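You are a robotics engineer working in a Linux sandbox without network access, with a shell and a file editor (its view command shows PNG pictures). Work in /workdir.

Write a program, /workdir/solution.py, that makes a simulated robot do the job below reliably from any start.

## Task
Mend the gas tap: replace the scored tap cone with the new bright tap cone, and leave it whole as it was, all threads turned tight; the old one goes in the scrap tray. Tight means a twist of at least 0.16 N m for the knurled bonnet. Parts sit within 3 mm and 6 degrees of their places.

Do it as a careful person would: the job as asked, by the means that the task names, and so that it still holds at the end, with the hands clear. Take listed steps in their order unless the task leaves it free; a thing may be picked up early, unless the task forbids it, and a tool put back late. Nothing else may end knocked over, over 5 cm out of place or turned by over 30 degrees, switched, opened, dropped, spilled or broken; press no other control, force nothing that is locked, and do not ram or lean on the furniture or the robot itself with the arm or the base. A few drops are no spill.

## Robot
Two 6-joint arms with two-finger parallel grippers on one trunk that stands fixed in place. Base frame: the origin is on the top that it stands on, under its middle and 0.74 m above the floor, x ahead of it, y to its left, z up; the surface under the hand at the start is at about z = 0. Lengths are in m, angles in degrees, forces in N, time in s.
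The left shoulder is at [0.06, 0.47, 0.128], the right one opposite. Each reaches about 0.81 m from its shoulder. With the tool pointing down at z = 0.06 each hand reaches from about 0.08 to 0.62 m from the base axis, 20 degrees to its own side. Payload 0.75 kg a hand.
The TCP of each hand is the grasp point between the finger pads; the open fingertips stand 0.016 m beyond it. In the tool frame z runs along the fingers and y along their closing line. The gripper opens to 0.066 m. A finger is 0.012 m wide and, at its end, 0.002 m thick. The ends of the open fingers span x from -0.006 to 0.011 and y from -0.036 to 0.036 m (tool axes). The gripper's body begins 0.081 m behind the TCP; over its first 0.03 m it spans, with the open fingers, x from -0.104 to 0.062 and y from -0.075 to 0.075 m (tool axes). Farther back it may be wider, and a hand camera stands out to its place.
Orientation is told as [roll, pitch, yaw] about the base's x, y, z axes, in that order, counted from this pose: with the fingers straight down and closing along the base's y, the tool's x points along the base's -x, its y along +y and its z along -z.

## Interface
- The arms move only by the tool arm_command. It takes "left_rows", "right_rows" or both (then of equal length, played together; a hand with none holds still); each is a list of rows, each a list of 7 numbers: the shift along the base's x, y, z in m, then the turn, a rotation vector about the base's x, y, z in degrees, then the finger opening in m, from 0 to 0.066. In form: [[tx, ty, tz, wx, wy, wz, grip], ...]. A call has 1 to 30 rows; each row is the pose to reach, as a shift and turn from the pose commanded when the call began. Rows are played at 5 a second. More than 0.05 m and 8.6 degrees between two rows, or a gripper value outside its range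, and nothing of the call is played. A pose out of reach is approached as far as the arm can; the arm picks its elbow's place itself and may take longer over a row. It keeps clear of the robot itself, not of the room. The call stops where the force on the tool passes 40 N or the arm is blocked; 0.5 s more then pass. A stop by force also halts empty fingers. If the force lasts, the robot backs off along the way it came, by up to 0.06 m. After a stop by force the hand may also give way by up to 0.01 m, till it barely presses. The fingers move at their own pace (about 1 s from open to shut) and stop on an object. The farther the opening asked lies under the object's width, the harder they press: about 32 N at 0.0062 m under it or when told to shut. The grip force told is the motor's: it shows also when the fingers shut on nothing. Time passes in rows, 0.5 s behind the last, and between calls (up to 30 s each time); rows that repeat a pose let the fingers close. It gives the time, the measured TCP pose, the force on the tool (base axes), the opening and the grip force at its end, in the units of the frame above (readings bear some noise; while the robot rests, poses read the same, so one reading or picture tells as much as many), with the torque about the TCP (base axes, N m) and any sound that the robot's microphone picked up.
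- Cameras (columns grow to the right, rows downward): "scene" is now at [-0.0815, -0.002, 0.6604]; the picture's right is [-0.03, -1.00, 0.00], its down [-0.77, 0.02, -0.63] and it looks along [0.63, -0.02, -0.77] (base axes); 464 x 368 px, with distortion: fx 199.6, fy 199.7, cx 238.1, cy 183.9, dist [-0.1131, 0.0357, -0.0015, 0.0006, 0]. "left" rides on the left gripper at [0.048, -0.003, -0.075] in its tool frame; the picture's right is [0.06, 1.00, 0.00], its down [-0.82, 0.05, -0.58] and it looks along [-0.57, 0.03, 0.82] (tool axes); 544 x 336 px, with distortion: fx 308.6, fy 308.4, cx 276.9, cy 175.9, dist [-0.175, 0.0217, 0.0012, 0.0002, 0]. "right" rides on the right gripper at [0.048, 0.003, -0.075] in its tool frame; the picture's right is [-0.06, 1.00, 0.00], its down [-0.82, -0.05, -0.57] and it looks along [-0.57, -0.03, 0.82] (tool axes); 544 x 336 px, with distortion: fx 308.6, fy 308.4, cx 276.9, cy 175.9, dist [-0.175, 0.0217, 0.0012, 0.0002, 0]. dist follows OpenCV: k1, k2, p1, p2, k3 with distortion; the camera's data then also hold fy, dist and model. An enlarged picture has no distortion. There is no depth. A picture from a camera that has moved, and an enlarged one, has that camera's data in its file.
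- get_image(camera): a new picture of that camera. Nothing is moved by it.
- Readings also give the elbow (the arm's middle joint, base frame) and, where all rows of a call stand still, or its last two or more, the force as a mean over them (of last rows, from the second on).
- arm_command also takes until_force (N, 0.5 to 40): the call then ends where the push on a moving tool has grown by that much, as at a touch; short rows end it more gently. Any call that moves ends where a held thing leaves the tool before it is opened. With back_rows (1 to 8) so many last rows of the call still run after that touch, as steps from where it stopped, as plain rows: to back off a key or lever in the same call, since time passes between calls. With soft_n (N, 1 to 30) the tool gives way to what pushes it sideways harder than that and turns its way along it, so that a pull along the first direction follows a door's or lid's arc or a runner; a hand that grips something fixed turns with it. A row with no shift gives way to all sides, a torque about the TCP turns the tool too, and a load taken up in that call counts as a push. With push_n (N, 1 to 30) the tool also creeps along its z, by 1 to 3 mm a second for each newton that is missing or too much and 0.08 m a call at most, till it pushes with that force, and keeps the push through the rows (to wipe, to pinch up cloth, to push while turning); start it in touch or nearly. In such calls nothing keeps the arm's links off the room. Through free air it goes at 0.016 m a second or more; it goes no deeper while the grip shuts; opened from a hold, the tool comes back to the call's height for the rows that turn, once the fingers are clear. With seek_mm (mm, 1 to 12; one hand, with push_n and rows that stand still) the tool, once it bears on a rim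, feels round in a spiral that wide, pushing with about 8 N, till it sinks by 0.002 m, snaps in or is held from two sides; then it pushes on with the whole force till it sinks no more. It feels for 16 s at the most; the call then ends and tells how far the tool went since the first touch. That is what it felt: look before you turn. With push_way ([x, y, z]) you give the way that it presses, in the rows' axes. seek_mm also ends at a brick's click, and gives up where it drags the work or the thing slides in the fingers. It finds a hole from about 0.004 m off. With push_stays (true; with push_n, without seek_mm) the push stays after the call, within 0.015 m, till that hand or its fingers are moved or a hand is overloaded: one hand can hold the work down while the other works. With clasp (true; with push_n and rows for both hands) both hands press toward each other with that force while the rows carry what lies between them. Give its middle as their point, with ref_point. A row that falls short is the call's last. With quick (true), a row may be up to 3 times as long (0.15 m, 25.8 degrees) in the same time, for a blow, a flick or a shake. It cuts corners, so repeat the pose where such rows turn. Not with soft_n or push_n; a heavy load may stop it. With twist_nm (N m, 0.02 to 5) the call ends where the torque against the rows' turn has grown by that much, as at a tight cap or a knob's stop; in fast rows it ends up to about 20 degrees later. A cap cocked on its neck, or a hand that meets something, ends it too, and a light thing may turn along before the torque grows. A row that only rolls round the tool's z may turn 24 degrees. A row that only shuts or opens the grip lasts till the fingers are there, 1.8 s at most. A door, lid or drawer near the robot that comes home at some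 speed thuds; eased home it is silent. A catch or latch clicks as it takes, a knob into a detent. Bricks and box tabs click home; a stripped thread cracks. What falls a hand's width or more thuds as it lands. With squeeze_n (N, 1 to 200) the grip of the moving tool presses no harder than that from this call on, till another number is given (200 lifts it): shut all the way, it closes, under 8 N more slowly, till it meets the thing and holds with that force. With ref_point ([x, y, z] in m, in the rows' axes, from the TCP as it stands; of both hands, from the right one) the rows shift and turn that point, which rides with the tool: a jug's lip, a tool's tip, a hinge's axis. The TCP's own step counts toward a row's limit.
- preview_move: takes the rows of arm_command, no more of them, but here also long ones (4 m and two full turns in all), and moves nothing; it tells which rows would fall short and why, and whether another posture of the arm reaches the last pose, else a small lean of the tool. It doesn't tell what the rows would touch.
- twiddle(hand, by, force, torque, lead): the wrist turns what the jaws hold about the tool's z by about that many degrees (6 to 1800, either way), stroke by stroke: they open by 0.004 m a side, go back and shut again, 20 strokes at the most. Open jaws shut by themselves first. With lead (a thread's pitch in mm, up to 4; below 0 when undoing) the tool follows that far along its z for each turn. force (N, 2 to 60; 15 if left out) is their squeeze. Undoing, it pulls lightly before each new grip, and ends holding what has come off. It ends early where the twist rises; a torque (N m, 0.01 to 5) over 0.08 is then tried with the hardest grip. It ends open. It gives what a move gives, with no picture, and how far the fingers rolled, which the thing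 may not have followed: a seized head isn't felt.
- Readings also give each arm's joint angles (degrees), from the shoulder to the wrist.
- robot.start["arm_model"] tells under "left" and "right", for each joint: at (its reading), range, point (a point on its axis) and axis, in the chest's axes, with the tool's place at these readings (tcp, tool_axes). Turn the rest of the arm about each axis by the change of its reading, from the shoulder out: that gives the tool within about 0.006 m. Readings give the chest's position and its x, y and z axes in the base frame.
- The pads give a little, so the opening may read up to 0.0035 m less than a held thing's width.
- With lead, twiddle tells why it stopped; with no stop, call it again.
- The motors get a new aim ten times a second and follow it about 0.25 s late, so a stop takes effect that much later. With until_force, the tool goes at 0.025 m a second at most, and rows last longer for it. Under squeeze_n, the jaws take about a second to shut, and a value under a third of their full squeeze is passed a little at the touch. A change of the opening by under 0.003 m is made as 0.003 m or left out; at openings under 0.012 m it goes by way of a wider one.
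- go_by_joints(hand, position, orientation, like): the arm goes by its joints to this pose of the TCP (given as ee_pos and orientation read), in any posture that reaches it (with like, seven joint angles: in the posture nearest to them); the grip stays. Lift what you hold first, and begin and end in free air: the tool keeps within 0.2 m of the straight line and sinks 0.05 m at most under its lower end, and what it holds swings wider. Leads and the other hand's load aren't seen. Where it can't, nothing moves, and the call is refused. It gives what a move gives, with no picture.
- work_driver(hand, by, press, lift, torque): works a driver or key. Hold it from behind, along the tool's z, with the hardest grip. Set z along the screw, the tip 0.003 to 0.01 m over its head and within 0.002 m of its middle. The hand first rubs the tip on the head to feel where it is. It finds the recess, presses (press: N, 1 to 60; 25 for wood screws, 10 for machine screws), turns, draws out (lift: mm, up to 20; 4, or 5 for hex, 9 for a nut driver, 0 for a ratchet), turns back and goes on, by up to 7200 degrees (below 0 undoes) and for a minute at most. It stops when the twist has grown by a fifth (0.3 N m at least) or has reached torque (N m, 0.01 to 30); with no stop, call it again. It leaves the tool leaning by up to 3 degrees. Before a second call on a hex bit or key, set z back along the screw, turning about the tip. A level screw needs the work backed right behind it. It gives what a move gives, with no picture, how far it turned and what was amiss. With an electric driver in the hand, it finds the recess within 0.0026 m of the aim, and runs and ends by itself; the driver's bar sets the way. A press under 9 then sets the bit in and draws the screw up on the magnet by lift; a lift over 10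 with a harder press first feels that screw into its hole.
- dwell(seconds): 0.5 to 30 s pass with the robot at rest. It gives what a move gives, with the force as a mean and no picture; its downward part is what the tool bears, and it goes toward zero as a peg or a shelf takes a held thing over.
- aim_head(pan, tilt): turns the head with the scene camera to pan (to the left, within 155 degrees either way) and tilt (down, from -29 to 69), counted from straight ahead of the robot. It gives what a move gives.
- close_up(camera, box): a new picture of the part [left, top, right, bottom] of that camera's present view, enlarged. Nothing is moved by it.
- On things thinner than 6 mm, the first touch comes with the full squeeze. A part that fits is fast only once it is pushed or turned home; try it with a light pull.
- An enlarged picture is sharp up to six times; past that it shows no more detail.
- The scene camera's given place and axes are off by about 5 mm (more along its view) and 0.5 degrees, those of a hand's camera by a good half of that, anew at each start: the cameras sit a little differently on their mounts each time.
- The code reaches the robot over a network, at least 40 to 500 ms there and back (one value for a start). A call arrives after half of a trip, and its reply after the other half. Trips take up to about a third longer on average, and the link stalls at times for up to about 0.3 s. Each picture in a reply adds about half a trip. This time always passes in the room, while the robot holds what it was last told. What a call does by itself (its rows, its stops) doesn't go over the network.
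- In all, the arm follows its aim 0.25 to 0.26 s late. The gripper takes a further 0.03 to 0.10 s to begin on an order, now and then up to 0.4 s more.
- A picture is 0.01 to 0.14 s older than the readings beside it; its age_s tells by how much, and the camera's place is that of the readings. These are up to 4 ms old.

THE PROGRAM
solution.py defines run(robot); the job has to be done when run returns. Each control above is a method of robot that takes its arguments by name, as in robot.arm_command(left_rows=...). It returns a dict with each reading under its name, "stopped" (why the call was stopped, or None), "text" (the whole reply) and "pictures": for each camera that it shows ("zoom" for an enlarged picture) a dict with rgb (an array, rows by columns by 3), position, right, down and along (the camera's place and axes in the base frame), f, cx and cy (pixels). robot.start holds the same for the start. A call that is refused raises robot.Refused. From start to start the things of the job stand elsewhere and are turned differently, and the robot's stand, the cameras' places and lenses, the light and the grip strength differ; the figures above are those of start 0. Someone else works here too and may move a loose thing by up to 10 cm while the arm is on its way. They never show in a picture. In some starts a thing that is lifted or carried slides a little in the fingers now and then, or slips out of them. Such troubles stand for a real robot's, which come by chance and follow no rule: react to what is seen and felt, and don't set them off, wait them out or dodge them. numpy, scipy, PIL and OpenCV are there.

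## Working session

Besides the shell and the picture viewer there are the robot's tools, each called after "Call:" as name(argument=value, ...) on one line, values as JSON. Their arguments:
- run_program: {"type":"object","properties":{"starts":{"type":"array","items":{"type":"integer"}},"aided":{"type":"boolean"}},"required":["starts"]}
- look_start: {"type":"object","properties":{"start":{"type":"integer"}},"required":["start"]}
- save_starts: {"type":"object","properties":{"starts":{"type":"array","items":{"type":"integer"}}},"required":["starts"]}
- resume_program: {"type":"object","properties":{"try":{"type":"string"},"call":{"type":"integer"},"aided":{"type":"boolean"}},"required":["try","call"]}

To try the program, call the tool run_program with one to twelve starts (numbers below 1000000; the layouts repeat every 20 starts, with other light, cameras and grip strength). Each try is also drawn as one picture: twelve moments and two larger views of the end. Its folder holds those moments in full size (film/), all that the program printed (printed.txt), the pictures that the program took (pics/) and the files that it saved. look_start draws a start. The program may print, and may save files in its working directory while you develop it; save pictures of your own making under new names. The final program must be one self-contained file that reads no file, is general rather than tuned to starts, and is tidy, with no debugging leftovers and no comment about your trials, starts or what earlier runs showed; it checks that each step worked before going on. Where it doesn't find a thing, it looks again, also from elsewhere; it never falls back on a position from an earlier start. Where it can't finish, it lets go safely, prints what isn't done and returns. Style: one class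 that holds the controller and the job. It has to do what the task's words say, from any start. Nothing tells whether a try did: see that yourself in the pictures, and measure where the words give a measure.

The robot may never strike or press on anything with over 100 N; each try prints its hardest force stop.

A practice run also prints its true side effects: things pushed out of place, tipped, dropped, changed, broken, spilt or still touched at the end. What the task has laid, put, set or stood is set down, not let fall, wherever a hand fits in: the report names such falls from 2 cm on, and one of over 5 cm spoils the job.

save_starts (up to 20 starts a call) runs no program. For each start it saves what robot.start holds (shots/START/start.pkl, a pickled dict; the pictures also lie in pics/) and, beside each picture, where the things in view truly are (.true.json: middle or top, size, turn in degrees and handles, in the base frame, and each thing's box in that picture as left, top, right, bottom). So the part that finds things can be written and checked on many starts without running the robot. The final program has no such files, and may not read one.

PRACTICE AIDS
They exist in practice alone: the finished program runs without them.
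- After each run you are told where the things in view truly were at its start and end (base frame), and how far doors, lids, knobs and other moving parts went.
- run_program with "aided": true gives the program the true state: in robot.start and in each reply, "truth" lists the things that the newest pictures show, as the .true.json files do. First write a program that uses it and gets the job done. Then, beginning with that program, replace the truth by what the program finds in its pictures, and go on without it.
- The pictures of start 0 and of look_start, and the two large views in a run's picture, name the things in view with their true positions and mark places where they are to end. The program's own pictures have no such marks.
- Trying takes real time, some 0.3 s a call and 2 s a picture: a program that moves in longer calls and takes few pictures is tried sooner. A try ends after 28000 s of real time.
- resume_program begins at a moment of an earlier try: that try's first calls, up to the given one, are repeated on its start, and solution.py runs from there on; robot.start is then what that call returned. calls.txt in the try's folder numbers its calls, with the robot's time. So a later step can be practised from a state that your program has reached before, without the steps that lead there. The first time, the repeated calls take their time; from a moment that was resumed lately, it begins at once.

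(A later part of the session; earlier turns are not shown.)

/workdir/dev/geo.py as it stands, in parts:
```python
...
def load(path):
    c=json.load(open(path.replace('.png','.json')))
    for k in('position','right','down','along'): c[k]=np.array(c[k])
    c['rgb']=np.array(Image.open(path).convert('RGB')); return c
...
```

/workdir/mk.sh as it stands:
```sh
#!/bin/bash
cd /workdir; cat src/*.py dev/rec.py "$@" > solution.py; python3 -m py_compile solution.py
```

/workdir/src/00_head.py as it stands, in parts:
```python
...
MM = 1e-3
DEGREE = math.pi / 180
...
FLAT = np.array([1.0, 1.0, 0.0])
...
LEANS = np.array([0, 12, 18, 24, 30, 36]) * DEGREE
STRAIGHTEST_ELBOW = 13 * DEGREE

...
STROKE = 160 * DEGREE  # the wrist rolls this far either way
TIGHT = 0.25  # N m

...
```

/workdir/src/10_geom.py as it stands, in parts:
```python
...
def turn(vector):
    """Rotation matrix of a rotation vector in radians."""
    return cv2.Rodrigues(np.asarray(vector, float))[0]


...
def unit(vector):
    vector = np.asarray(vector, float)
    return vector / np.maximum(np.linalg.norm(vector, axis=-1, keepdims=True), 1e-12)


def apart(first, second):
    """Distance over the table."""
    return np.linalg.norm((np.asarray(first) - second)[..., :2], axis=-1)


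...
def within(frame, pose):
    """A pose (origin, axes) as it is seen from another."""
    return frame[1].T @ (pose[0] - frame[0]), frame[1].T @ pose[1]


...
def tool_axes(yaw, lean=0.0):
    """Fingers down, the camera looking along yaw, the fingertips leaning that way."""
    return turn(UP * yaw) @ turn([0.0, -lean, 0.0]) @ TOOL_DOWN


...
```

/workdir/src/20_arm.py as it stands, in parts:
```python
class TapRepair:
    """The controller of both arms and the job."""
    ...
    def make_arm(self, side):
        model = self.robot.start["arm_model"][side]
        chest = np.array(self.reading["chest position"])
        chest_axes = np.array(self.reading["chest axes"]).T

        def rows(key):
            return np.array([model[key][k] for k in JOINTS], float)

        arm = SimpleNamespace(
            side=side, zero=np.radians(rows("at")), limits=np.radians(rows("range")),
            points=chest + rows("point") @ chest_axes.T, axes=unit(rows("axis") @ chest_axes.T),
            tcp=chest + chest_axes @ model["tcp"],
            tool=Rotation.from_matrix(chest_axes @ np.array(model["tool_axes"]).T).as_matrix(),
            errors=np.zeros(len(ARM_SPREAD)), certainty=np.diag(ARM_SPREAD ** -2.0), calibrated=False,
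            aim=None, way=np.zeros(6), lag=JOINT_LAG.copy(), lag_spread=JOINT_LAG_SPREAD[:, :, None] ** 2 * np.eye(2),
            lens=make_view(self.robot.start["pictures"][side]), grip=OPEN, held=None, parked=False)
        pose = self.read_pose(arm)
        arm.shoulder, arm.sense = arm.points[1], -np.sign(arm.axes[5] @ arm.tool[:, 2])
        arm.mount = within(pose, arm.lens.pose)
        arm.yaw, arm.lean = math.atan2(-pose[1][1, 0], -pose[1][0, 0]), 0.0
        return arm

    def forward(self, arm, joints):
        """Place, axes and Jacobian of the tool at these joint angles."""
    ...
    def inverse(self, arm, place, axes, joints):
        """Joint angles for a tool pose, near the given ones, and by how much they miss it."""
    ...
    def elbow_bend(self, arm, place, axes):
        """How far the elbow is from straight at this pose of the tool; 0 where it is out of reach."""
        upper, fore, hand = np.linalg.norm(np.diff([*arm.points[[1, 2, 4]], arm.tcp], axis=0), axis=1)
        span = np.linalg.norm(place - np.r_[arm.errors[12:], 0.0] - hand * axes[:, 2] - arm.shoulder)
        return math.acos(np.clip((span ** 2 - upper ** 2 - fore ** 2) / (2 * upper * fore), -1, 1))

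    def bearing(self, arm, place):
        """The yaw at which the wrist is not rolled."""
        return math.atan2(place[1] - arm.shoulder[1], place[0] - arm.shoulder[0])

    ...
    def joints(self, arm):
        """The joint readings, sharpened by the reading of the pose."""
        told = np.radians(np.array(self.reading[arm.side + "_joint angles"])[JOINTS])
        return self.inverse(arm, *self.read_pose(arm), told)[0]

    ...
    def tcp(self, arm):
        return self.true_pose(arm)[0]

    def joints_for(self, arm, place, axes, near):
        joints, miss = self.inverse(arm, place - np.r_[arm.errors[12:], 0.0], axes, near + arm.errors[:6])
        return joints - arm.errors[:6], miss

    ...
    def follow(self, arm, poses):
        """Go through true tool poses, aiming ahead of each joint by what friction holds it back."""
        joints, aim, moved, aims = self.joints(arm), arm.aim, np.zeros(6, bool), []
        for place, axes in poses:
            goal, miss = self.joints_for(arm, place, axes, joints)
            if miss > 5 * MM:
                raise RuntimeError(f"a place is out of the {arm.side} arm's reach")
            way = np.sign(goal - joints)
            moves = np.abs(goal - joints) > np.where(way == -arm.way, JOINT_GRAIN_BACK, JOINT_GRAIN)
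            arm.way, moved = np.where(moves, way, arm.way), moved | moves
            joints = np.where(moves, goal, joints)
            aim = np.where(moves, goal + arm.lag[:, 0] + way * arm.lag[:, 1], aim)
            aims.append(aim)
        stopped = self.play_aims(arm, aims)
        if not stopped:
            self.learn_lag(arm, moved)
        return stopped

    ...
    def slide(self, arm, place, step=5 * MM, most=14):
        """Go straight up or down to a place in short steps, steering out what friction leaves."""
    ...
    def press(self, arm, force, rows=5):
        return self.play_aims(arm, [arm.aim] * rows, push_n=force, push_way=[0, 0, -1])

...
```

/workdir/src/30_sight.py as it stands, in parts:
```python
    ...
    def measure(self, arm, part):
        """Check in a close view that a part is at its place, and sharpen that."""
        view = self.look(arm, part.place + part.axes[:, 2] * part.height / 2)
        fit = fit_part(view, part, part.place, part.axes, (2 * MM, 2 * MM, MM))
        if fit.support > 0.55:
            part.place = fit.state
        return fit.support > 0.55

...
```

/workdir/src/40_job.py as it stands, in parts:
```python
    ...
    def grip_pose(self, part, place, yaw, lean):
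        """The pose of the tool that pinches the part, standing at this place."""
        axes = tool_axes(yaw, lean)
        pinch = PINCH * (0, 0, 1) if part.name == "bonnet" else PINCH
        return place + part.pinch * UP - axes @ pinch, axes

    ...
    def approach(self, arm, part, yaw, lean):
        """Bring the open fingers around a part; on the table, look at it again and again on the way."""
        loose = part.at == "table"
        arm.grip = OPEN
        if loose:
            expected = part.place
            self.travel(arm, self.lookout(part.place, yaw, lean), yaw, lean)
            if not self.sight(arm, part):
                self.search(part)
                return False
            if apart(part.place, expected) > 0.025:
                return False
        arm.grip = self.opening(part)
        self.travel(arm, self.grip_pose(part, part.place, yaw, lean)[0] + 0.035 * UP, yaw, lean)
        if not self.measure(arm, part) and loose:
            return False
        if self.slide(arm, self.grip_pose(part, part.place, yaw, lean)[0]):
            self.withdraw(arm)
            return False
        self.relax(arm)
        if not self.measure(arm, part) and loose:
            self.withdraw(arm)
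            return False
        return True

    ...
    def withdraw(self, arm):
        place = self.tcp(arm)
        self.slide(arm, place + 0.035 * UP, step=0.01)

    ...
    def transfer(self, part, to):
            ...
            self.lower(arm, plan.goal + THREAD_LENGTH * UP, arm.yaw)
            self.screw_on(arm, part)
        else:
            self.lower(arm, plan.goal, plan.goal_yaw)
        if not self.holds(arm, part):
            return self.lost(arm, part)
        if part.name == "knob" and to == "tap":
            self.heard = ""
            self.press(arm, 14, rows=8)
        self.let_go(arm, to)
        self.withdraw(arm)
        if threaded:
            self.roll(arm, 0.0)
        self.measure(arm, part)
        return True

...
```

View /workdir/start0/pics/000_scene.png

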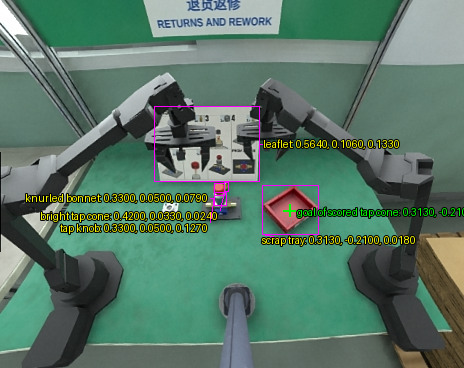

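```bash
cd /workdir && ls runs/026_start0/pics | head -20; ls pics | head -30; cat shots/0/pics/000_scene.true.json | head -c 3000
```

```text
000_left.json
000_left.png
000_right.json
000_right.png
000_scene.json
000_scene.png
004_scene.json
004_scene.png
008_zoom.json
008_zoom.png
009_zoom.json
009_zoom.png
010_zoom.json
010_zoom.png
011_zoom.json
011_zoom.png
012_zoom.json
012_zoom.png
013_zoom.json
013_zoom.png
{"time_s": 0.0, "things": [{"name": "bright tap cone", "centre": [0.42, 0.033, 0.024], "size": [0.022, 0.022, 0.048], "yaw": -86.0, "tilt": 0, "foot_top_z": [0.0, 0.048], "box": [224, 182, 228, 191]}, {"name": "knurled bonnet", "centre": [0.33, 0.05, 0.079], "size": [0.04, 0.04, 0.039], "yaw": -90.0, "tilt": 0, "foot_top_z": [0.06, 0.099], "box": [214, 192, 226, 205]}, {"name": "tap knob", "centre": [0.33, 0.05, 0.127], "size": [0.036, 0.036, 0.022], "yaw": -90.0, "tilt": 0, "foot_top_z": [0.116, 0.138], "box": [214, 183, 224, 195]}, {"name": "scrap tray", "top": [0.313, -0.21, 0.006], "size": [0.132, 0.102], "yaw": -57.0}, {"name": "scrap tray", "centre": [0.313, -0.21, 0.018], "size": [0.16, 0.13, 0.035], "yaw": -57.0, "tilt": 0, "foot_top_z": [0.0, 0.035], "box": [262, 185, 318, 234]}, {"name": "leaflet", "centre": [0.564, 0.106, 0.133], "size": [0.42, 0.193, 0.265], "yaw": -92.0, "tilt": 0, "foot_top_z": [0.0, 0.265], "box": [154, 106, 259, 181]}]}
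```

View /workdir/runs/026_start0/pics/008_zoom.png

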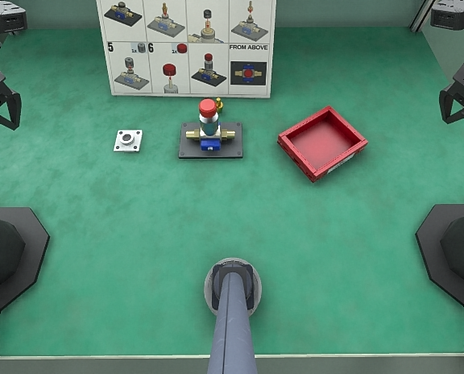

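View /workdir/runs/026_start0/film.png

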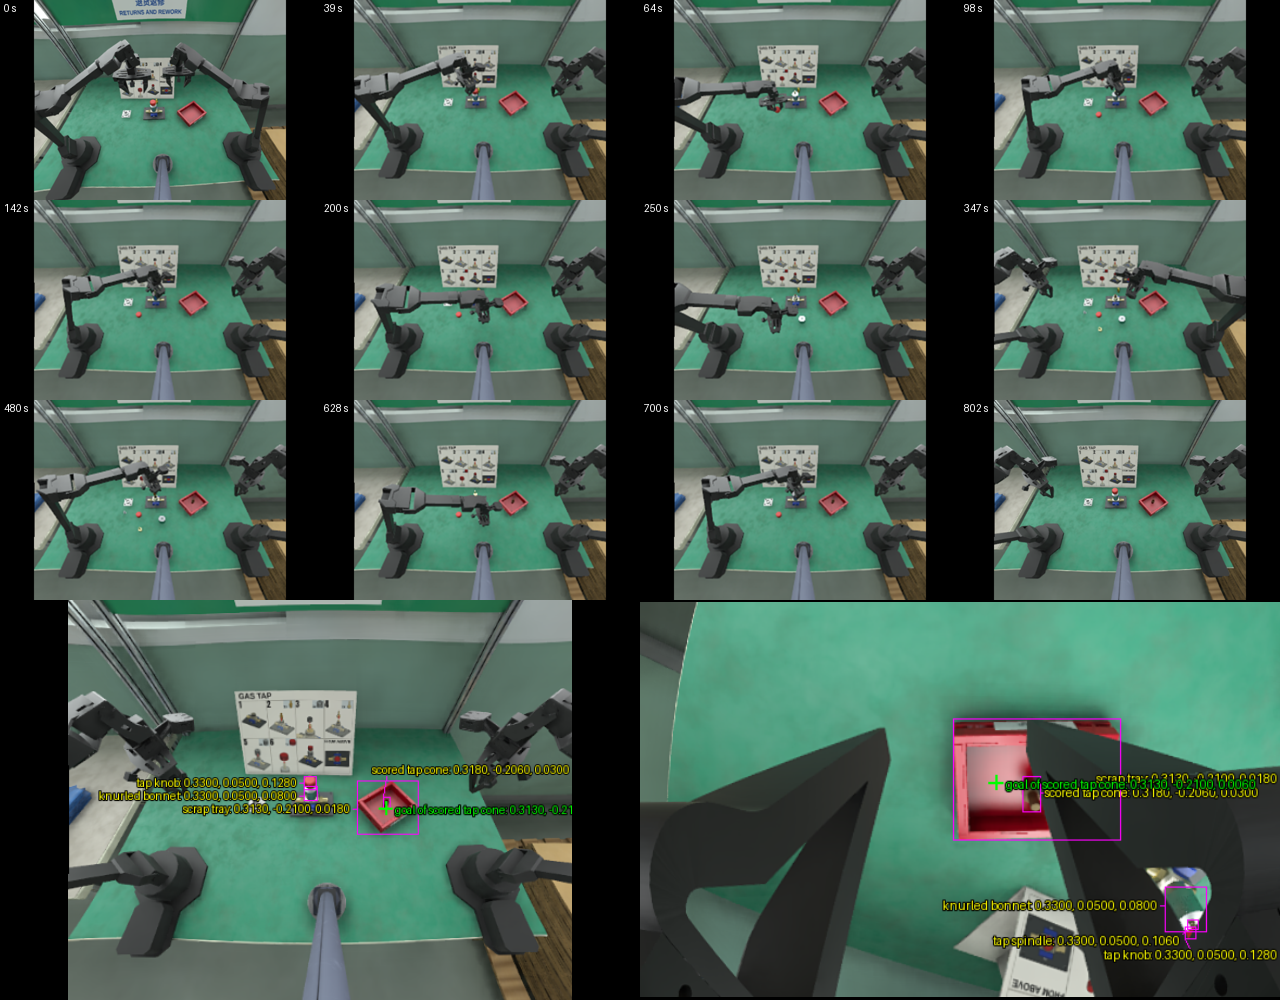

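```bash
cd /workdir && cat > /tmp/r.py <<'EOF'
import sys; sys.path.insert(0,'dev')
from L import *
st=pickle.load(open('shots/0/start.pkl','rb'))
job=TapRepair(SimpleNamespace(start=st))
a=job.arms[0]
print(np.linalg.norm(np.diff([*a.points[[1, 2, 4]], a.tcp], axis=0), axis=1), a.shoulder, np.degrees(a.limits), a.points[0])
for tap in [(0.33,0),(0.38,0.05),(0.28,0.05),(0.33,0.05),(0.38,0.1)]:
    print(tap, '%.3f'%apart(np.array([*tap,0]),a.shoulder), [ (z,round(math.degrees(job.elbow_bend(a,np.array([*tap,z]),tool_axes(0))))) for z in (0.02,0.087,0.12,0.137,0.15,0.16,0.17,0.18,0.19,0.2)])
EOF
python3 /tmp/r.py; cat runs/028_start9/log.txt | cut -c1-200 | tail -60
```

```text
[0.31 0.3  0.2 ] [0.06 0.47 0.13] [[-175.  175.]
 [-104.   70.]
 [   2.  178.]
 [-175.  175.]
 [-105.  126.]
 [-175.  175.]] [0.06 0.47 0.08]
(0.33, 0) 0.542 [(0.02, 50), (0.087, 42), (0.12, 37), (0.137, 33), (0.15, 30), (0.16, 27), (0.17, 23), (0.18, 19), (0.19, 13), (0.2, 0)]
(0.38, 0.05) 0.528 [(0.02, 56), (0.087, 49), (0.12, 44), (0.137, 41), (0.15, 38), (0.16, 36), (0.17, 33), (0.18, 30), (0.19, 27), (0.2, 23)]
(0.28, 0.05) 0.474 [(0.02, 74), (0.087, 69), (0.12, 65), (0.137, 62), (0.15, 60), (0.16, 59), (0.17, 57), (0.18, 55), (0.19, 53), (0.2, 51)]
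(0.33, 0.05) 0.499 [(0.02, 66), (0.087, 60), (0.12, 56), (0.137, 53), (0.15, 51), (0.16, 49), (0.17, 47), (0.18, 45), (0.19, 43), (0.2, 40)]
(0.38, 0.1) 0.489 [(0.02, 70), (0.087, 64), (0.12, 60), (0.137, 57), (0.15, 55), (0.16, 53), (0.17, 52), (0.18, 50), (0.19, 47), (0.2, 45)]
measure[56] l knob -> True | truth-est (0.3,-0.5,0.9) tilt 0 yaw -90.0
  .fit_part fit 0.91/114
PUSH end [0.33, 0.0, 0.127] (-0.3,0.5,-0.9)
approach[57] l knob -1.05 0 -> True
  measure[58] l knob -> True | truth-est (0.5,-0.6,0.7) tilt 0 yaw -90.0
    .fit_part fit 0.89/111
  slide[59] l (332.9,-5.3,136.3) -> None | tcp (332.5,-5.0,136.7) tilt 0.0 F [7, -14, 3] Mz 0.00 gap 64.6
  measure[68] l knob -> True | truth-est (0.8,-0.8,0.6) tilt 0 yaw -90.0
    .fit_part fit 0.82/103
shut_on[69] l knob -> True | tcp (332.6,-5.1,137.1) tilt 0.1 F [0, 0, 0] Mz 0.04 gap 34.3
lift[70] l knob -> True
  slide[70] l (332.6,-5.1,158.6) -> None | tcp (332.6,-5.6,165.6) tilt 1.1 F [-8, 11, -5] Mz -0.03 gap 34.3
    !! call 76 t 90.6  pop
  check_hold[78] l -> True | truth-est (0.8,-1.1,1.0) tilt 2 yaw -90.0
PULL True [(-2, ''), (-6, ''), (-7, ''), (0, ''), (0, ''), (-1, ''), (-4, 'pop'), (-5, '')]
carry[79] l (332.4,-4.1,116.0) -1.05 -> True | tcp (332.5,-5.1,171.4) tilt 0.6 F [7, -11, 3] Mz 0.03 gap 34.3
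  check_hold[80] l -> True | truth-est (0.9,-0.7,1.2) tilt 2 yaw -90.0
lower[81] l (332.4,-4.1,116.0) -1.05 -> 0.000806 | tcp (333.4,-5.3,138.5) tilt 0.5 F [-2, 3, 4] Mz 0.02 gap 34.3
  slide[81] l (333.5,-5.9,140.6) -> None | tcp (333.9,-5.8,141.7) tilt 0.2 F [8, -14, 2] Mz -0.02 gap 34.3
  press[88] l 2 -> None | tcp (333.4,-5.3,138.5) tilt 0.5 F [-2, 3, 4] Mz 0.02 gap 34.3
let_go[90] l tap -> None | tcp (333.8,-6.9,141.9) tilt 1.0 F [-5, 8, -4] Mz -0.01 gap 64.3
slide[92] l (333.8,-6.9,176.9) -> None | tcp (333.9,-7.0,176.1) tilt 0.2 F [-7, 12, -5] Mz -0.03 gap 64.3
slide[99] l (333.9,-6.7,157.0) -> None | tcp (334.0,-6.9,156.5) tilt 0.2 F [8, -14, 4] Mz 0.00 gap 4.1
press[103] l 2 -> None | tcp (334.2,-6.3,155.5) tilt 0.6 F [-1, 2, 5] Mz 0.03 gap 4.1
press[105] l 20 -> None | tcp (334.8,-6.8,154.3) tilt 2.5 F [-2, 1, 11] Mz -0.01 gap 4.1
  !! call 105 t 123.2  snap
PUSH tips 20 snap  | tcp (334.8,-6.8,154.3) tilt 2.5 F [-2, 1, 11] Mz -0.01 gap 4.1
slide[107] l (334.8,-6.8,189.3) -> None | tcp (333.5,-5.3,205.5) tilt 2.2 F [-1, 2, 0] Mz 0.03 gap 4.1
measure[127] l knob -> True | truth-est (-0.1,0.1,0.4) tilt 0 yaw -90.0
  .fit_part fit 0.88/111
PUSH end [0.33, 0.0, 0.127] (0.1,-0.1,-0.4)
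approach[128] l knob -1.05 0 ...
Traceback (most recent call last):
  File "solution.py", line 1247, in run
    globals().get('experiment', TapRepair.mend)(D.job); print('done', D.job.reading['clock'])
    ~~~~~~~~~~~~~~~~~~~~~~~~~~~~~~~~~~~~~~~~~~~^^^^^^^
  File "solution.py", line 1257, in experiment
    job.approach(arm,part,yaw,0.0); job.shut_on(arm,part); n0=len(job.robot.log); ok=job.lift(arm,part)
    ~~~~~~~~~~~~^^^^^^^^^^^^^^^^^^
  File "solution.py", line 1207, in g
    try: r = f(job, *a, **k)
             ~^^^^^^^^^^^^^^
  File "solution.py", line 985, in approach
    self.travel(arm, self.grip_pose(part, part.place, yaw, lean)[0] + 0.035 * UP, yaw, lean)
    ~~~~~~~~~~~^^^^^^^^^^^^^^^^^^^^^^^^^^^^^^^^^^^^^^^^^^^^^^^^^^^^^^^^^^^^^^^^^^^^^^^^^^^^^
  File "solution.py", line 668, in travel
    return self.move_over(arm, place, yaw, lean)
           ~~~~~~~~~~~~~~^^^^^^^^^^^^^^^^^^^^^^^
  File "solution.py", line 673, in move_over
    return self.move(arm, (np.r_[now[:2], max(now[2], height)], arm.yaw, arm.lean),
           ~~~~~~~~~^^^^^^^^^^^^^^^^^^^^^^^^^^^^^^^^^^^^^^^^^^^^^^^^^^^^^^^^^^^^^^^
  File "solution.py", line 616, in move
    return self.follow(arm, poses)
           ~~~~~~~~~~~^^^^^^^^^^^^
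  File "solution.py", line 584, in follow
    raise RuntimeError(f"a place is out of the {arm.side} arm's reach")
RuntimeError: a place is out of the left arm's reach
```

```bash
cd /workdir && cat dev/aims.py; cat > /tmp/a.py <<'EOF'
import sys; sys.path.insert(0,'dev')
from L import *
f,a,b=sys.argv[1],int(sys.argv[2]),int(sys.argv[3])
C=pickle.load(open(f+'/calls.pkl','rb'))
st=dict(C[0][2]); st['pictures']=pickle.load(open('shots/0/start.pkl','rb'))['pictures']
job=TapRepair(SimpleNamespace(start=st))
aim={}
for i,(n,k,r) in enumerate(C):
    if 'left_ee_pos' in r: prev=job.reading; job.reading=r
    if n=='go_by_joints':
        arm=job.arms[k['hand']=='right']; job.reading=prev; aim[arm.side]=job.joints(arm); job.reading=r
    elif n=='arm_command':
        arm=job.arms['right_rows' in k]; row=np.array(k[arm.side+'_rows'][-1]); p,R,_=job.forward(arm,aim[arm.side])
        q=aim[arm.side]
        for row in np.array(k[arm.side+'_rows']): q=job.inverse(arm,p+row[:3],turn(row[3:6]*DEGREE)@R,q)[0]
        aim[arm.side]=q
    else: continue
    if a<=i<=b: print(i,n[:3],len(k.get(arm.side+'_rows',[])),'q',np.degrees(job.joints(arm)),'lag',np.degrees(aim[arm.side]-job.joints(arm)),np.array(r[arm.side+'_ee_pos'])*1e3,r[arm.side+'_wrist_force'])
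EOF
python3 /tmp/a.py runs/026_start0 323 358;  python3 /tmp/a.py runs/026_start0 209 220
```

```text
import pickle,sys,numpy as np,math
from types import SimpleNamespace
G={}; exec(''.join(open(f'/workdir/src/{n}').read() for n in ('00_head.py','10_geom.py','20_arm.py')),G); globals().update(G)
np.set_printoptions(suppress=True,linewidth=200,precision=2,floatmode='fixed',sign=' ')
L=pickle.load(open(sys.argv[1]+'/calls.pkl','rb')); side=sys.argv[2]; lo,hi=int(sys.argv[3]),int(sys.argv[4])
job=TapRepair(SimpleNamespace(start=L[0][2])); arm=job.arms[side]
q=job.joints(arm); p,R=job.read_pose(arm)
# initial aim: straight down, shoulder lead only
q0=q.copy(); best=None
for d in np.radians(np.arange(-2,2,0.01)):
    qq=q+np.r_[0,d,0,0,0,0]; a,A,_=job.forward(arm,qq); e=np.linalg.norm(A[:2,2])
    if best is None or e<best[0]: best=(e,a,d)
aim=best[1]; A=TOOL_DOWN.copy(); print('init lead',np.degrees(best[2]))
for i,(n,k,r) in enumerate(L[1:],1):
    if side+'_rows' in k:
        row=np.array(k[side+'_rows'][-1]); aim=aim+row[:3]; A=turn(np.radians(row[3:6]))@A
        job.reading=r; q=job.joints(arm); qa=job.inverse(arm,aim,A,q)[0]
        p,R,J=job.forward(arm,q); F=np.array(r[side+'_wrist_force']); M=np.array(r[side+'_moment']); tau=J.T@np.r_[F,M]
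        if lo<=i<=hi: print(i,'q',np.degrees(q[:3]),'lead',np.degrees(qa-q),'tau',tau[[0,1,2,4]],'z %.1f'%(p[2]*1e3),(r['stopped'] or '')[:10],k.get('push_n',''))
323 arm 21 q [59.15 30.22 69.95 -8.68 73.82 52.84] lag [ 0.12 -0.28 -0.89 -0.11  0.12  0.09] [351.1  39.2 107.9] [-7.0, 10.9, -1.9]
325 arm 6 q [53.54 40.88 56.66 -7.96 75.2  46.76] lag [-0.24 -0.23  0.09 -0.03 -0.49 -0.12] [416.9  32.   80.3] [1.8, -2.8, 2.8]
327 arm 1 q [53.43 40.98 57.64 -8.   73.55 46.81] lag [-0.31 -0.33  0.3   0.01 -0.61 -0.17] [418.6  31.4  74.5] [2.1, -2.6, 3.1]
328 arm 1 q [53.26 41.28 58.18 -7.95 72.48 46.74] lag [-0.22 -0.63  0.6  -0.04 -0.67 -0.09] [420.3  31.4  69. ] [1.4, -3.0, 2.8]
329 arm 1 q [53.2  41.3  58.88 -7.97 71.61 46.78] lag [-0.16 -0.66  0.77 -0.14 -0.78  0.25] [420.7  31.8  65.2] [2.1, -2.7, 2.9]
330 arm 1 q [53.21 41.67 59.98 -8.   70.55 47.29] lag [-0.06 -0.28  0.28 -0.2  -0.42  0.01] [419.6  33.   55.9] [1.5, -2.8, 3.6]
331 arm 1 q [53.21 42.19 60.08 -8.03 69.94 47.38] lag [-0.02 -0.56  0.77 -0.3  -0.82 -0.08] [420.2  32.2  50.5] [2.5, -2.4, 2.7]
332 arm 1 q [53.16 42.22 61.42 -8.19 68.66 47.18] lag [ 0.06 -2.78 -0.05 -0.25 -0.19  0.12] [419.7  34.1  43.3] [7.8, -12.0, -0.3]
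333 arm 1 q [53.18 42.19 61.66 -8.27 68.38 47.15] lag [-0.05 -1.56 -0.39 -0.17 -0.1   0.09] [419.7  34.2  42.5] [3.0, -4.7, 0.5]
335 arm 2 q [53.13 42.15 61.8  -8.35 68.06 47.15] lag [-0.01 -1.52 -0.53 -0.09  0.22  0.09] [420.5  34.2  42.3] [4.8, -6.2, 0.5]
336 arm 2 q [53.09 42.16 61.76 -8.26 68.15 47.08] lag [ 0.03 -1.54 -0.49 -0.17  0.13  0.16] [420.5  34.4  42.3] [1.5, -2.5, -1.2]
337 arm 1 q [53.13 41.43 61.87 -8.34 68.44 47.15] lag [-0.01 -2.67 -1.3  -0.07  0.52  0.09] [420.2  34.7  48.8] [-0.3, 0.7, -3.7]
338 arm 1 q [52.92 41.13 60.89 -8.07 69.8  47.07] lag [ 0.08 -2.69 -1.35 -0.19  0.52  0.17] [421.4  35.5  56.5] [-1.0, 1.2, -4.5]
339 arm 1 q [52.95 40.83 59.66 -8.11 71.43 47.21] lag [ 0.24 -2.77 -1.19 -0.14  0.34 -0.28] [421.6  35.4  65.6] [-1.1, 0.7, -4.4]
340 arm 1 q [53.21 40.75 58.64 -8.25 72.56 46.86] lag [ 0.07 -2.95 -0.76  0.08 -0.   -0.26] [420.5  33.7  71.7] [0.0, -0.5, -4.0]
341 arm 1 q [53.15 40.43 58.54 -7.98 72.59 46.48] lag [-0.05 -2.88 -0.65 -0.03  0.27 -0.03] [420.6  33.   75.3] [2.2, -4.8, -2.7]
342 arm 1 q [53.1  40.28 58.44 -7.96 72.96 46.39] lag [-0.04 -2.85 -1.02 -0.05  0.41  0.05] [420.5  33.9  77.1] [-0.5, 1.3, -4.1]
343 arm 7 q [59.31 28.84 70.01 -8.71 74.07 52.72] lag [ 0.09 -2.73  0.14 -0.11 -0.27  0.17] [349.6  39.1 119.9] [6.8, -11.4, 1.1]
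345 arm 6 q [53.32 40.   56.81 -7.93 74.9  46.44] lag [-0.11 -0.48  0.49 -0.06 -0.54  0.1 ] [419.1  32.4  88.2] [1.8, -2.1, 3.0]
347 arm 1 q [53.19 40.11 57.38 -7.95 74.22 46.5 ] lag [-0.05 -0.56  0.53 -0.04 -0.43  0.04] [420.1  33.3  84.2] [1.7, -2.4, 3.5]
348 arm 1 q [53.19 40.16 58.11 -7.97 73.43 46.52] lag [-0.05 -0.5   0.45 -0.02 -0.34  0.02] [419.8  33.5  79.9] [1.9, -2.8, 3.4]
349 arm 1 q [53.19 40.3  58.62 -7.98 72.78 46.51] lag [-0.05 -0.44  0.5  -0.01 -0.35  0.31] [419.8  33.5  76. ] [1.9, -2.1, 3.0]
350 arm 1 q [53.17 40.53 59.04 -7.91 72.19 46.46] lag [-0.03 -0.46  0.57 -0.07 -0.38  0.6 ] [419.7  33.4  71.6] [1.8, -2.4, 3.8]
351 arm 1 q [53.17 40.5  60.09 -7.97 71.19 46.71] lag [ 0.09 -0.23  0.09 -0.14 -0.08  0.68] [419.1  34.3  66.5] [1.4, -2.5, 4.1]
352 arm 1 q [53.25 40.91 60.35 -8.25 70.77 47.55] lag [ 0.03 -0.28  0.13  0.05 -0.28 -0.  ] [419.1  34.4  61.3] [1.6, -2.3, 3.5]
353 arm 1 q [53.27 41.47 60.46 -8.34 70.3  47.59] lag [-0.11 -0.54  0.47  0.17 -0.64 -0.16] [419.4  34.1  55.4] [0.4, -0.3, 2.9]
354 arm 1 q [53.28 41.56 61.46 -8.22 68.91 47.41] lag [-0.15 -0.63  0.01  0.13 -0.04 -0.08] [418.9  33.5  49.6] [2.5, -3.1, 3.6]
355 arm 1 q [53.24 41.55 61.54 -8.06 68.82 47.33] lag [-0.03 -1.53 -0.32 -0.04 -0.11  0.03] [418.7  33.5  49.2] [-2.4, 2.6, -1.8]
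357 arm 2 q [53.2  41.56 61.44 -7.9  68.9  47.23] lag [ 0.01 -1.55 -0.22 -0.2  -0.18  0.14] [418.7  33.3  49.5] [-1.5, 3.1, 0.6]
358 arm 1 q [53.21 41.49 60.7  -7.95 69.8  47.25] lag [ 0.08 -2.85 -0.32 -0.11 -0.35  0.12] [419.1  33.1  54. ] [-2.7, 3.8, -4.5]
209 arm 16 q [56.87 30.81 66.61  1.33 83.72 -4.02] lag [-0.08  0.18 -1.13  0.04  0.24  0.24] [328.5  50.  116.8] [-2.8, 6.4, -0.2]
211 arm 1 q [56.86 31.21 67.01  1.31 81.81 -3.67] lag [ 0.08 -0.22 -0.08  0.06 -0.19  0.24] [331.3  46.  111.2] [2.3, -2.0, 3.7]
212 arm 1 q [56.91 31.16 67.48  1.33 81.08 -3.55] lag [ 0.1  -2.29  0.58  0.04 -0.71  0.26] [331.2  45.3 109.2] [5.5, -6.7, 1.0]
213 arm 1 q [56.99 31.13 68.15  1.24 80.34 -3.46] lag [ 0.05 -2.32  0.57  0.14 -0.7   0.18] [330.7  45.3 106. ] [5.3, -8.5, 0.5]
214 arm 1 q [56.95 31.05 69.08  1.34 79.49 -3.54] lag [ 0.09 -2.24  0.36  0.02 -0.58  0.25] [330.1  46.2 101.9] [5.6, -8.9, 0.6]
215 arm 1 q [57.   31.74 69.6   1.33 78.59 -3.51] lag [ 0.05 -0.27  0.37  0.03 -0.37  0.23] [330.1  45.6  93.2] [1.4, -2.0, 2.9]
216 arm 1 q [56.97 31.76 70.72  1.33 77.43 -3.47] lag [ 0.08 -2.67  0.    0.03 -0.12  0.18] [329.7  46.7  87.2] [5.9, -10.3, 0.1]
217 arm 1 q [56.96 31.76 70.69  1.33 77.47 -3.28] lag [ 0.02 -1.4  -0.19  0.04 -0.27  0.01] [329.8  46.7  87.4] [-2.4, 3.4, -1.7]
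219 arm 2 q [56.94 31.75 70.66  1.34 77.42 -3.3 ] lag [ 0.04 -1.38 -0.16  0.03 -0.22  0.03] [330.1  46.5  87.7] [-0.1, 0.6, 0.0]
220 arm 1 q [56.94 31.73 70.41  1.34 77.58 -3.29] lag [ 0.04 -2.89 -0.81  0.03  0.27  0.03] [330.4  46.   89.1] [-1.0, 0.4, -5.2]
```

```bash
cd /workdir && python3 - <<'EOF'
import re
def sub(f,a,b):
    s=open(f).read(); assert s.count(a)==1,(f,a,s.count(a)); open(f,'w').write(s.replace(a,b))
sub('src/00_head.py','STRAIGHTEST_ELBOW = 13 * DEGREE','STRAIGHTEST_ELBOW = 17 * DEGREE')
sub('src/00_head.py','TIGHT = 0.25  # N m','TIGHT = 0.33  # N m')
sub('src/20_arm.py','''    def bearing(self, arm, place):''','''    def within_reach(self, arm, place, axes):
        """This place, drawn toward the shoulder as far as the elbow needs."""
        for _ in range(200):
            if self.elbow_bend(arm, place, axes) > STRAIGHTEST_ELBOW:
                break
            place = place + MM * unit((arm.shoulder - place) * FLAT)
        return place

    def bearing(self, arm, place):''')
sub('src/20_arm.py','goal, miss = self.joints_for(arm, place, axes, joints)','goal, miss = self.joints_for(arm, self.within_reach(arm, place, axes), axes, joints)')
sub('src/20_arm.py','''        arm.mount = within(pose, arm.lens.pose)
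''','''        arm.mount = within(pose, arm.lens.pose)
        arm.limits[2, 0] = arm.zero[2] - self.elbow_bend(arm, arm.tcp, arm.tool) + 2 * DEGREE
''')
sub('src/40_job.py','''        if self.slide(arm, self.grip_pose(part, part.place, yaw, lean)[0]):
            self.withdraw(arm)
            return False
''','''        grip = self.grip_pose(part, part.place, yaw, lean)[0]
        for _ in range(3):
            if self.slide(arm, grip):
                self.withdraw(arm)
                return False
            if abs(self.tcp(arm)[2] - grip[2]) < 2.5 * MM:
                break
''')
sub('src/40_job.py','''            self.press(arm, 14, rows=8)
''','''            for force in (20, 25, 30):
                self.press(arm, force, rows=8)
                if "snap" in self.heard:
                    break
''')
sub('src/30_sight.py','''        if fit.support > 0.55:
            part.place = fit.state
        return fit.support > 0.55''','''        if fit.support > 0.4:
            part.place = fit.state
        return fit.support > 0.4''')
EOF
./mk.sh
```

```text
(no output)
```

Call:
run_program(starts=[1,2,3,4,5,6,7,8,10,11,12,13], aided=true)

```text
start 1: the program ran to its end; ended at 572 s after 558 calls; force stops 0; side effects: none; picture: runs/029_start1/film.png
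truly, at the start (base frame, m): bright tap cone middle [0.51, -0.07, 0.024], turned -59.0 degrees; knurled bonnet middle [0.38, -0.1, 0.079], turned -90.0 degrees; tap knob middle [0.38, -0.1, 0.127], turned -90.0 degrees; scrap tray top [0.401, -0.329, 0.006], turned -80.0 degrees; scrap tray middle [0.401, -0.329, 0.018], turned -80.0 degrees; leaflet middle [0.663, -0.11, 0.133], turned -87.0 degrees
truly, at the end (base frame, m): bright tap cone middle [0.38, -0.1, 0.068], turned -52.0 degrees; knurled bonnet middle [0.38, -0.1, 0.08], turned 40.0 degrees; tap knob middle [0.38, -0.1, 0.127], turned -91.0 degrees; scored tap cone middle [0.404, -0.329, 0.03], turned -120.0 degrees; scrap tray top [0.401, -0.329, 0.006], turned -80.0 degrees; scrap tray middle [0.401, -0.329, 0.018], turned -80.0 degrees
done 571.7

start 2: the program ran to its end; ended at 567 s after 561 calls; force stops 0; side effects: none; picture: runs/029_start2/film.png
truly, at the start (base frame, m): bright tap cone middle [0.312, 0.092, 0.024], turned 94.0 degrees; knurled bonnet middle [0.28, -0.05, 0.079], turned -90.0 degrees; tap knob middle [0.28, -0.05, 0.127], turned -90.0 degrees; scrap tray top [0.317, -0.316, 0.006], turned -85.0 degrees; scrap tray middle [0.317, -0.316, 0.018], turned -85.0 degrees; leaflet middle [0.536, -0.022, 0.133], turned -82.0 degrees
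truly, at the end (base frame, m): bright tap cone middle [0.28, -0.05, 0.068], turned 92.0 degrees; knurled bonnet middle [0.28, -0.05, 0.079], turned 111.0 degrees; tap knob middle [0.28, -0.05, 0.127], turned -93.0 degrees; scored tap cone middle [0.315, -0.322, 0.03], turned -121.0 degrees; scrap tray top [0.317, -0.316, 0.006], turned -85.0 degrees; scrap tray middle [0.317, -0.316, 0.018], turned -85.0 degrees
done 566.7

start 3: the program ran to its end; ended at 689 s after 546 calls; force stops 0; side effects: none; picture: runs/029_start3/film.png
truly, at the start (base frame, m): bright tap cone middle [0.373, 0.054, 0.024], turned 85.0 degrees; knurled bonnet middle [0.38, -0.05, 0.079], turned -90.0 degrees; tap knob middle [0.38, -0.05, 0.127], turned -90.0 degrees; scrap tray top [0.288, -0.277, 0.006], turned -57.0 degrees; scrap tray middle [0.288, -0.277, 0.018], turned -57.0 degrees; leaflet middle [0.576, -0.103, 0.133], turned -88.0 degrees
truly, at the end (base frame, m): bright tap cone middle [0.38, -0.05, 0.068], turned 42.0 degrees; tap spindle middle [0.38, -0.049, 0.106], turned -90.0 degrees; knurled bonnet middle [0.38, -0.05, 0.08], turned 108.0 degrees; tap knob middle [0.38, -0.049, 0.127], turned -93.0 degrees; scored tap cone middle [0.291, -0.272, 0.03], turned -102.0 degrees; scrap tray top [0.288, -0.277, 0.006], turned -57.0 degrees; scrap tray middle [0.288, -0.277, 0.018], turned -57.0 degrees
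done 688.4

start 4: the program ran to its end; ended at 585 s after 555 calls; force stops 0; side effects: none; picture: runs/029_start4/film.png
truly, at the start (base frame, m): bright tap cone middle [0.366, 0.054, 0.024], turned 105.0 degrees; tap spindle middle [0.38, -0.05, 0.106], turned -90.0 degrees; knurled bonnet middle [0.38, -0.05, 0.079], turned -90.0 degrees; tap knob middle [0.38, -0.05, 0.127], turned -90.0 degrees; scrap tray top [0.392, -0.272, 0.006], turned -106.0 degrees; scrap tray middle [0.392, -0.272, 0.018], turned -106.0 degrees; leaflet middle [0.631, -0.125, 0.133], turned -102.0 degrees
truly, at the end (base frame, m): bright tap cone middle [0.38, -0.05, 0.068], turned 83.0 degrees; knurled bonnet middle [0.38, -0.05, 0.08], turned -8.0 degrees; tap knob middle [0.38, -0.05, 0.127], turned -90.0 degrees; scored tap cone middle [0.4, -0.265, 0.03], turned -104.0 degrees; scrap tray top [0.392, -0.272, 0.006], turned -106.0 degrees; scrap tray middle [0.392, -0.272, 0.018], turned -106.0 degrees
done 585.1

start 5: the program ran to its end; ended at 793 s after 569 calls; force stops 0; side effects: none; picture: runs/029_start5/film.png
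truly, at the start (base frame, m): bright tap cone middle [0.153, 0.115, 0.024], turned -49.0 degrees; knurled bonnet middle [0.28, 0.05, 0.079], turned -90.0 degrees; tap knob middle [0.28, 0.05, 0.127], turned -90.0 degrees; scrap tray top [0.368, -0.211, 0.006], turned -90.0 degrees; leaflet middle [0.46, 0.15, 0.133], turned -94.0 degrees; scrap tray middle [0.368, -0.211, 0.018], turned -90.0 degrees
truly, at the end (base frame, m): tap spindle middle [0.28, 0.05, 0.106], turned -74.0 degrees; knurled bonnet middle [0.28, 0.05, 0.08], turned 25.0 degrees; tap knob middle [0.28, 0.05, 0.127], turned -90.0 degrees; scored tap cone middle [0.372, -0.208, 0.03], turned -116.0 degrees; scrap tray top [0.368, -0.211, 0.006], turned -90.0 degrees; scrap tray middle [0.368, -0.211, 0.018], turned -90.0 degrees; leaflet middle [0.46, 0.15, 0.133], turned -94.0 degrees
done 792.9

start 6: the program ran to its end; ended at 604 s after 576 calls; force stops 0; side effects: none; picture: runs/029_start6/film.png
truly, at the start (base frame, m): bright tap cone middle [0.386, 0.105, 0.024], turned 70.0 degrees; knurled bonnet middle [0.28, 0.05, 0.079], turned -90.0 degrees; tap knob middle [0.28, 0.05, 0.127], turned -90.0 degrees; scrap tray top [0.15, -0.174, 0.006], turned -99.0 degrees; leaflet middle [0.547, -0.077, 0.133], turned -96.0 degrees; scrap tray middle [0.15, -0.174, 0.018], turned -99.0 degrees
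truly, at the end (base frame, m): tap spindle middle [0.28, 0.05, 0.106], turned -88.0 degrees; knurled bonnet middle [0.28, 0.05, 0.079], turned -5.0 degrees; tap knob middle [0.28, 0.05, 0.127], turned 1.0 degrees; scored tap cone middle [0.155, -0.175, 0.03], turned -85.0 degrees; scrap tray top [0.15, -0.174, 0.006], turned -99.0 degrees; scrap tray middle [0.15, -0.174, 0.018], turned -99.0 degrees
done 604.1

start 7: the program ran to its end; ended at 726 s after 558 calls; force stops 0; side effects: none; picture: runs/029_start7/film.png
truly, at the start (base frame, m): bright tap cone middle [0.237, 0.211, 0.024], turned 154.0 degrees; knurled bonnet middle [0.33, 0.1, 0.079], turned -90.0 degrees; tap knob middle [0.33, 0.1, 0.127], turned -90.0 degrees; scrap tray top [0.2, -0.01, 0.006], turned -74.0 degrees; leaflet middle [0.542, 0.187, 0.133], turned -106.0 degrees; scrap tray middle [0.2, -0.01, 0.018], turned -74.0 degrees
truly, at the end (base frame, m): knurled bonnet middle [0.33, 0.1, 0.08], turned 110.0 degrees; tap knob middle [0.33, 0.1, 0.127], turned -89.0 degrees; scored tap cone middle [0.2, -0.008, 0.03], turned -110.0 degrees; scrap tray top [0.2, -0.01, 0.006], turned -74.0 degrees; leaflet middle [0.542, 0.187, 0.133], turned -106.0 degrees; scrap tray middle [0.2, -0.01, 0.018], turned -74.0 degrees
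done 725.8

start 8: the program ran to its end; ended at 528 s after 528 calls; force stops 0; side effects: none; picture: runs/029_start8/film.png
truly, at the start (base frame, m): bright tap cone middle [0.444, 0.187, 0.024], turned 90.0 degrees; knurled bonnet middle [0.38, 0.05, 0.079], turned -90.0 degrees; tap knob middle [0.38, 0.05, 0.127], turned -90.0 degrees; scrap tray top [0.246, -0.146, 0.006], turned -117.0 degrees; scrap tray middle [0.246, -0.146, 0.018], turned -117.0 degrees; leaflet middle [0.632, 0.149, 0.133], turned -90.0 degrees
truly, at the end (base frame, m): knurled bonnet middle [0.38, 0.05, 0.079], turned 93.0 degrees; tap knob middle [0.38, 0.05, 0.127], turned -90.0 degrees; scored tap cone middle [0.256, -0.124, 0.03], turned -109.0 degrees; scrap tray top [0.246, -0.147, 0.006], turned -117.0 degrees; scrap tray middle [0.246, -0.147, 0.018], turned -117.0 degrees
done 528.1

start 10: the program ran to its end; ended at 586 s after 575 calls; force stops 0; side effects: none; picture: runs/029_start10/film.png
truly, at the start (base frame, m): bright tap cone middle [0.235, 0.088, 0.024], turned -87.0 degrees; knurled bonnet middle [0.33, 0.0, 0.079], turned -90.0 degrees; tap knob middle [0.33, 0.0, 0.127], turned -90.0 degrees; scrap tray top [0.303, -0.182, 0.006], turned -104.0 degrees; scrap tray middle [0.303, -0.182, 0.018], turned -104.0 degrees; leaflet middle [0.587, 0.095, 0.133], turned -75.0 degrees
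truly, at the end (base frame, m): tap spindle middle [0.33, 0.0, 0.106], turned -90.0 degrees; knurled bonnet middle [0.33, 0.0, 0.08], turned 114.0 degrees; tap knob middle [0.33, 0.0, 0.127], turned -87.0 degrees; scored tap cone middle [0.305, -0.181, 0.03], turned -99.0 degrees; scrap tray top [0.303, -0.182, 0.006], turned -104.0 degrees; scrap tray middle [0.303, -0.182, 0.018], turned -104.0 degrees
done 586.4

start 11: the program ran to its end; ended at 578 s after 564 calls; force stops 0; side effects: none; picture: runs/029_start11/film.png
truly, at the start (base frame, m): bright tap cone middle [0.3, 0.213, 0.024], turned -4.0 degrees; knurled bonnet middle [0.33, 0.1, 0.079], turned -90.0 degrees; tap knob middle [0.33, 0.1, 0.127], turned -90.0 degrees; scrap tray top [0.191, -0.118, 0.006], turned -102.0 degrees; scrap tray middle [0.191, -0.118, 0.018], turned -102.0 degrees; leaflet middle [0.57, 0.077, 0.133], turned -77.0 degrees
truly, at the end (base frame, m): knurled bonnet middle [0.33, 0.1, 0.08], turned 95.0 degrees; tap knob middle [0.33, 0.1, 0.127], turned -75.0 degrees; scored tap cone middle [0.193, -0.12, 0.03], turned -113.0 degrees; scrap tray top [0.191, -0.118, 0.006], turned -102.0 degrees; scrap tray middle [0.191, -0.118, 0.018], turned -102.0 degrees
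done 578.0

start 12: the program ran to its end; ended at 526 s after 515 calls; force stops 0; side effects: none; picture: runs/029_start12/film.png
truly, at the start (base frame, m): bright tap cone middle [0.396, 0.056, 0.024], turned 7.0 degrees; knurled bonnet middle [0.38, -0.05, 0.079], turned -90.0 degrees; tap knob middle [0.38, -0.05, 0.127], turned -90.0 degrees; scrap tray top [0.271, -0.241, 0.006], turned -112.0 degrees; scrap tray middle [0.271, -0.241, 0.018], turned -112.0 degrees; leaflet middle [0.63, -0.082, 0.133], turned -104.0 degrees
truly, at the end (base frame, m): bright tap cone middle [0.38, -0.05, 0.068], turned 32.0 degrees; tap spindle middle [0.381, -0.05, 0.106], turned -88.0 degrees; knurled bonnet middle [0.38, -0.05, 0.081], turned -165.0 degrees; tap knob middle [0.234, -0.076, 0.011], turned -77.0 degrees; scored tap cone middle [0.287, -0.241, 0.03], turned -97.0 degrees; scrap tray top [0.271, -0.241, 0.006], turned -112.0 degrees; scrap tray middle [0.271, -0.241, 0.018], turned -112.0 degrees
)
    ~~~~~~~~~~^^^^^^^^^^^^^
  File "solution.py", line 1149, in bring
    if self.transfer(self.parts[name], to):
       ~~~~~~~~~~~~~^^^^^^^^^^^^^^^^^^^^^^
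  File "solution.py", line 1223, in g
    try: r = f(job, *a, **k)
             ~^^^^^^^^^^^^^^
  File "solution.py", line 1098, in transfer
    raise RuntimeError(f"the {part.name} is out of reach")
RuntimeError: the bonnet is out of reach

start 13: the program ran to its end; ended at 659 s after 518 calls; force stops 0; side effects: tap bonnet is still touched; picture: runs/029_start13/film.png
truly, at the start (base frame, m): bright tap cone middle [0.246, 0.016, 0.024], turned -70.0 degrees; knurled bonnet middle [0.38, -0.1, 0.079], turned -90.0 degrees; tap knob middle [0.38, -0.1, 0.127], turned -90.0 degrees; scrap tray top [0.261, -0.305, 0.006], turned -124.0 degrees; scrap tray middle [0.261, -0.305, 0.018], turned -124.0 degrees; leaflet middle [0.617, -0.195, 0.133], turned -73.0 degrees
truly, at the end (base frame, m): bright tap cone middle [0.38, -0.1, 0.068], turned 151.0 degrees; tap spindle middle [0.38, -0.1, 0.106], turned -95.0 degrees; knurled bonnet middle [0.38, -0.099, 0.114], turned 142.0 degrees; tap knob middle [0.236, -0.132, 0.011], turned -62.0 degrees; scored tap cone middle [0.262, -0.31, 0.03], turned -101.0 degrees; scrap tray top [0.261, -0.305, 0.006], turned -124.0 degrees; leaflet middle [0.617, -0.195, 0.133], turned -73.0 degrees; scrap tray middle [0.261, -0.305, 0.018], turned -124.0 degrees
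ob, *a, **k)
             ~^^^^^^^^^^^^^^
  File "solution.py", line 1079, in screw_on
    self.regrip(arm, part, STROKE)
    ~~~~~~~~~~~^^^^^^^^^^^^^^^^^^^
  File "solution.py", line 1223, in g
    try: r = f(job, *a, **k)
             ~^^^^^^^^^^^^^^
  File "solution.py", line 1067, in regrip
    raise RuntimeError("the bonnet could not be gripped")
RuntimeError: the bonnet could not be gripped
```

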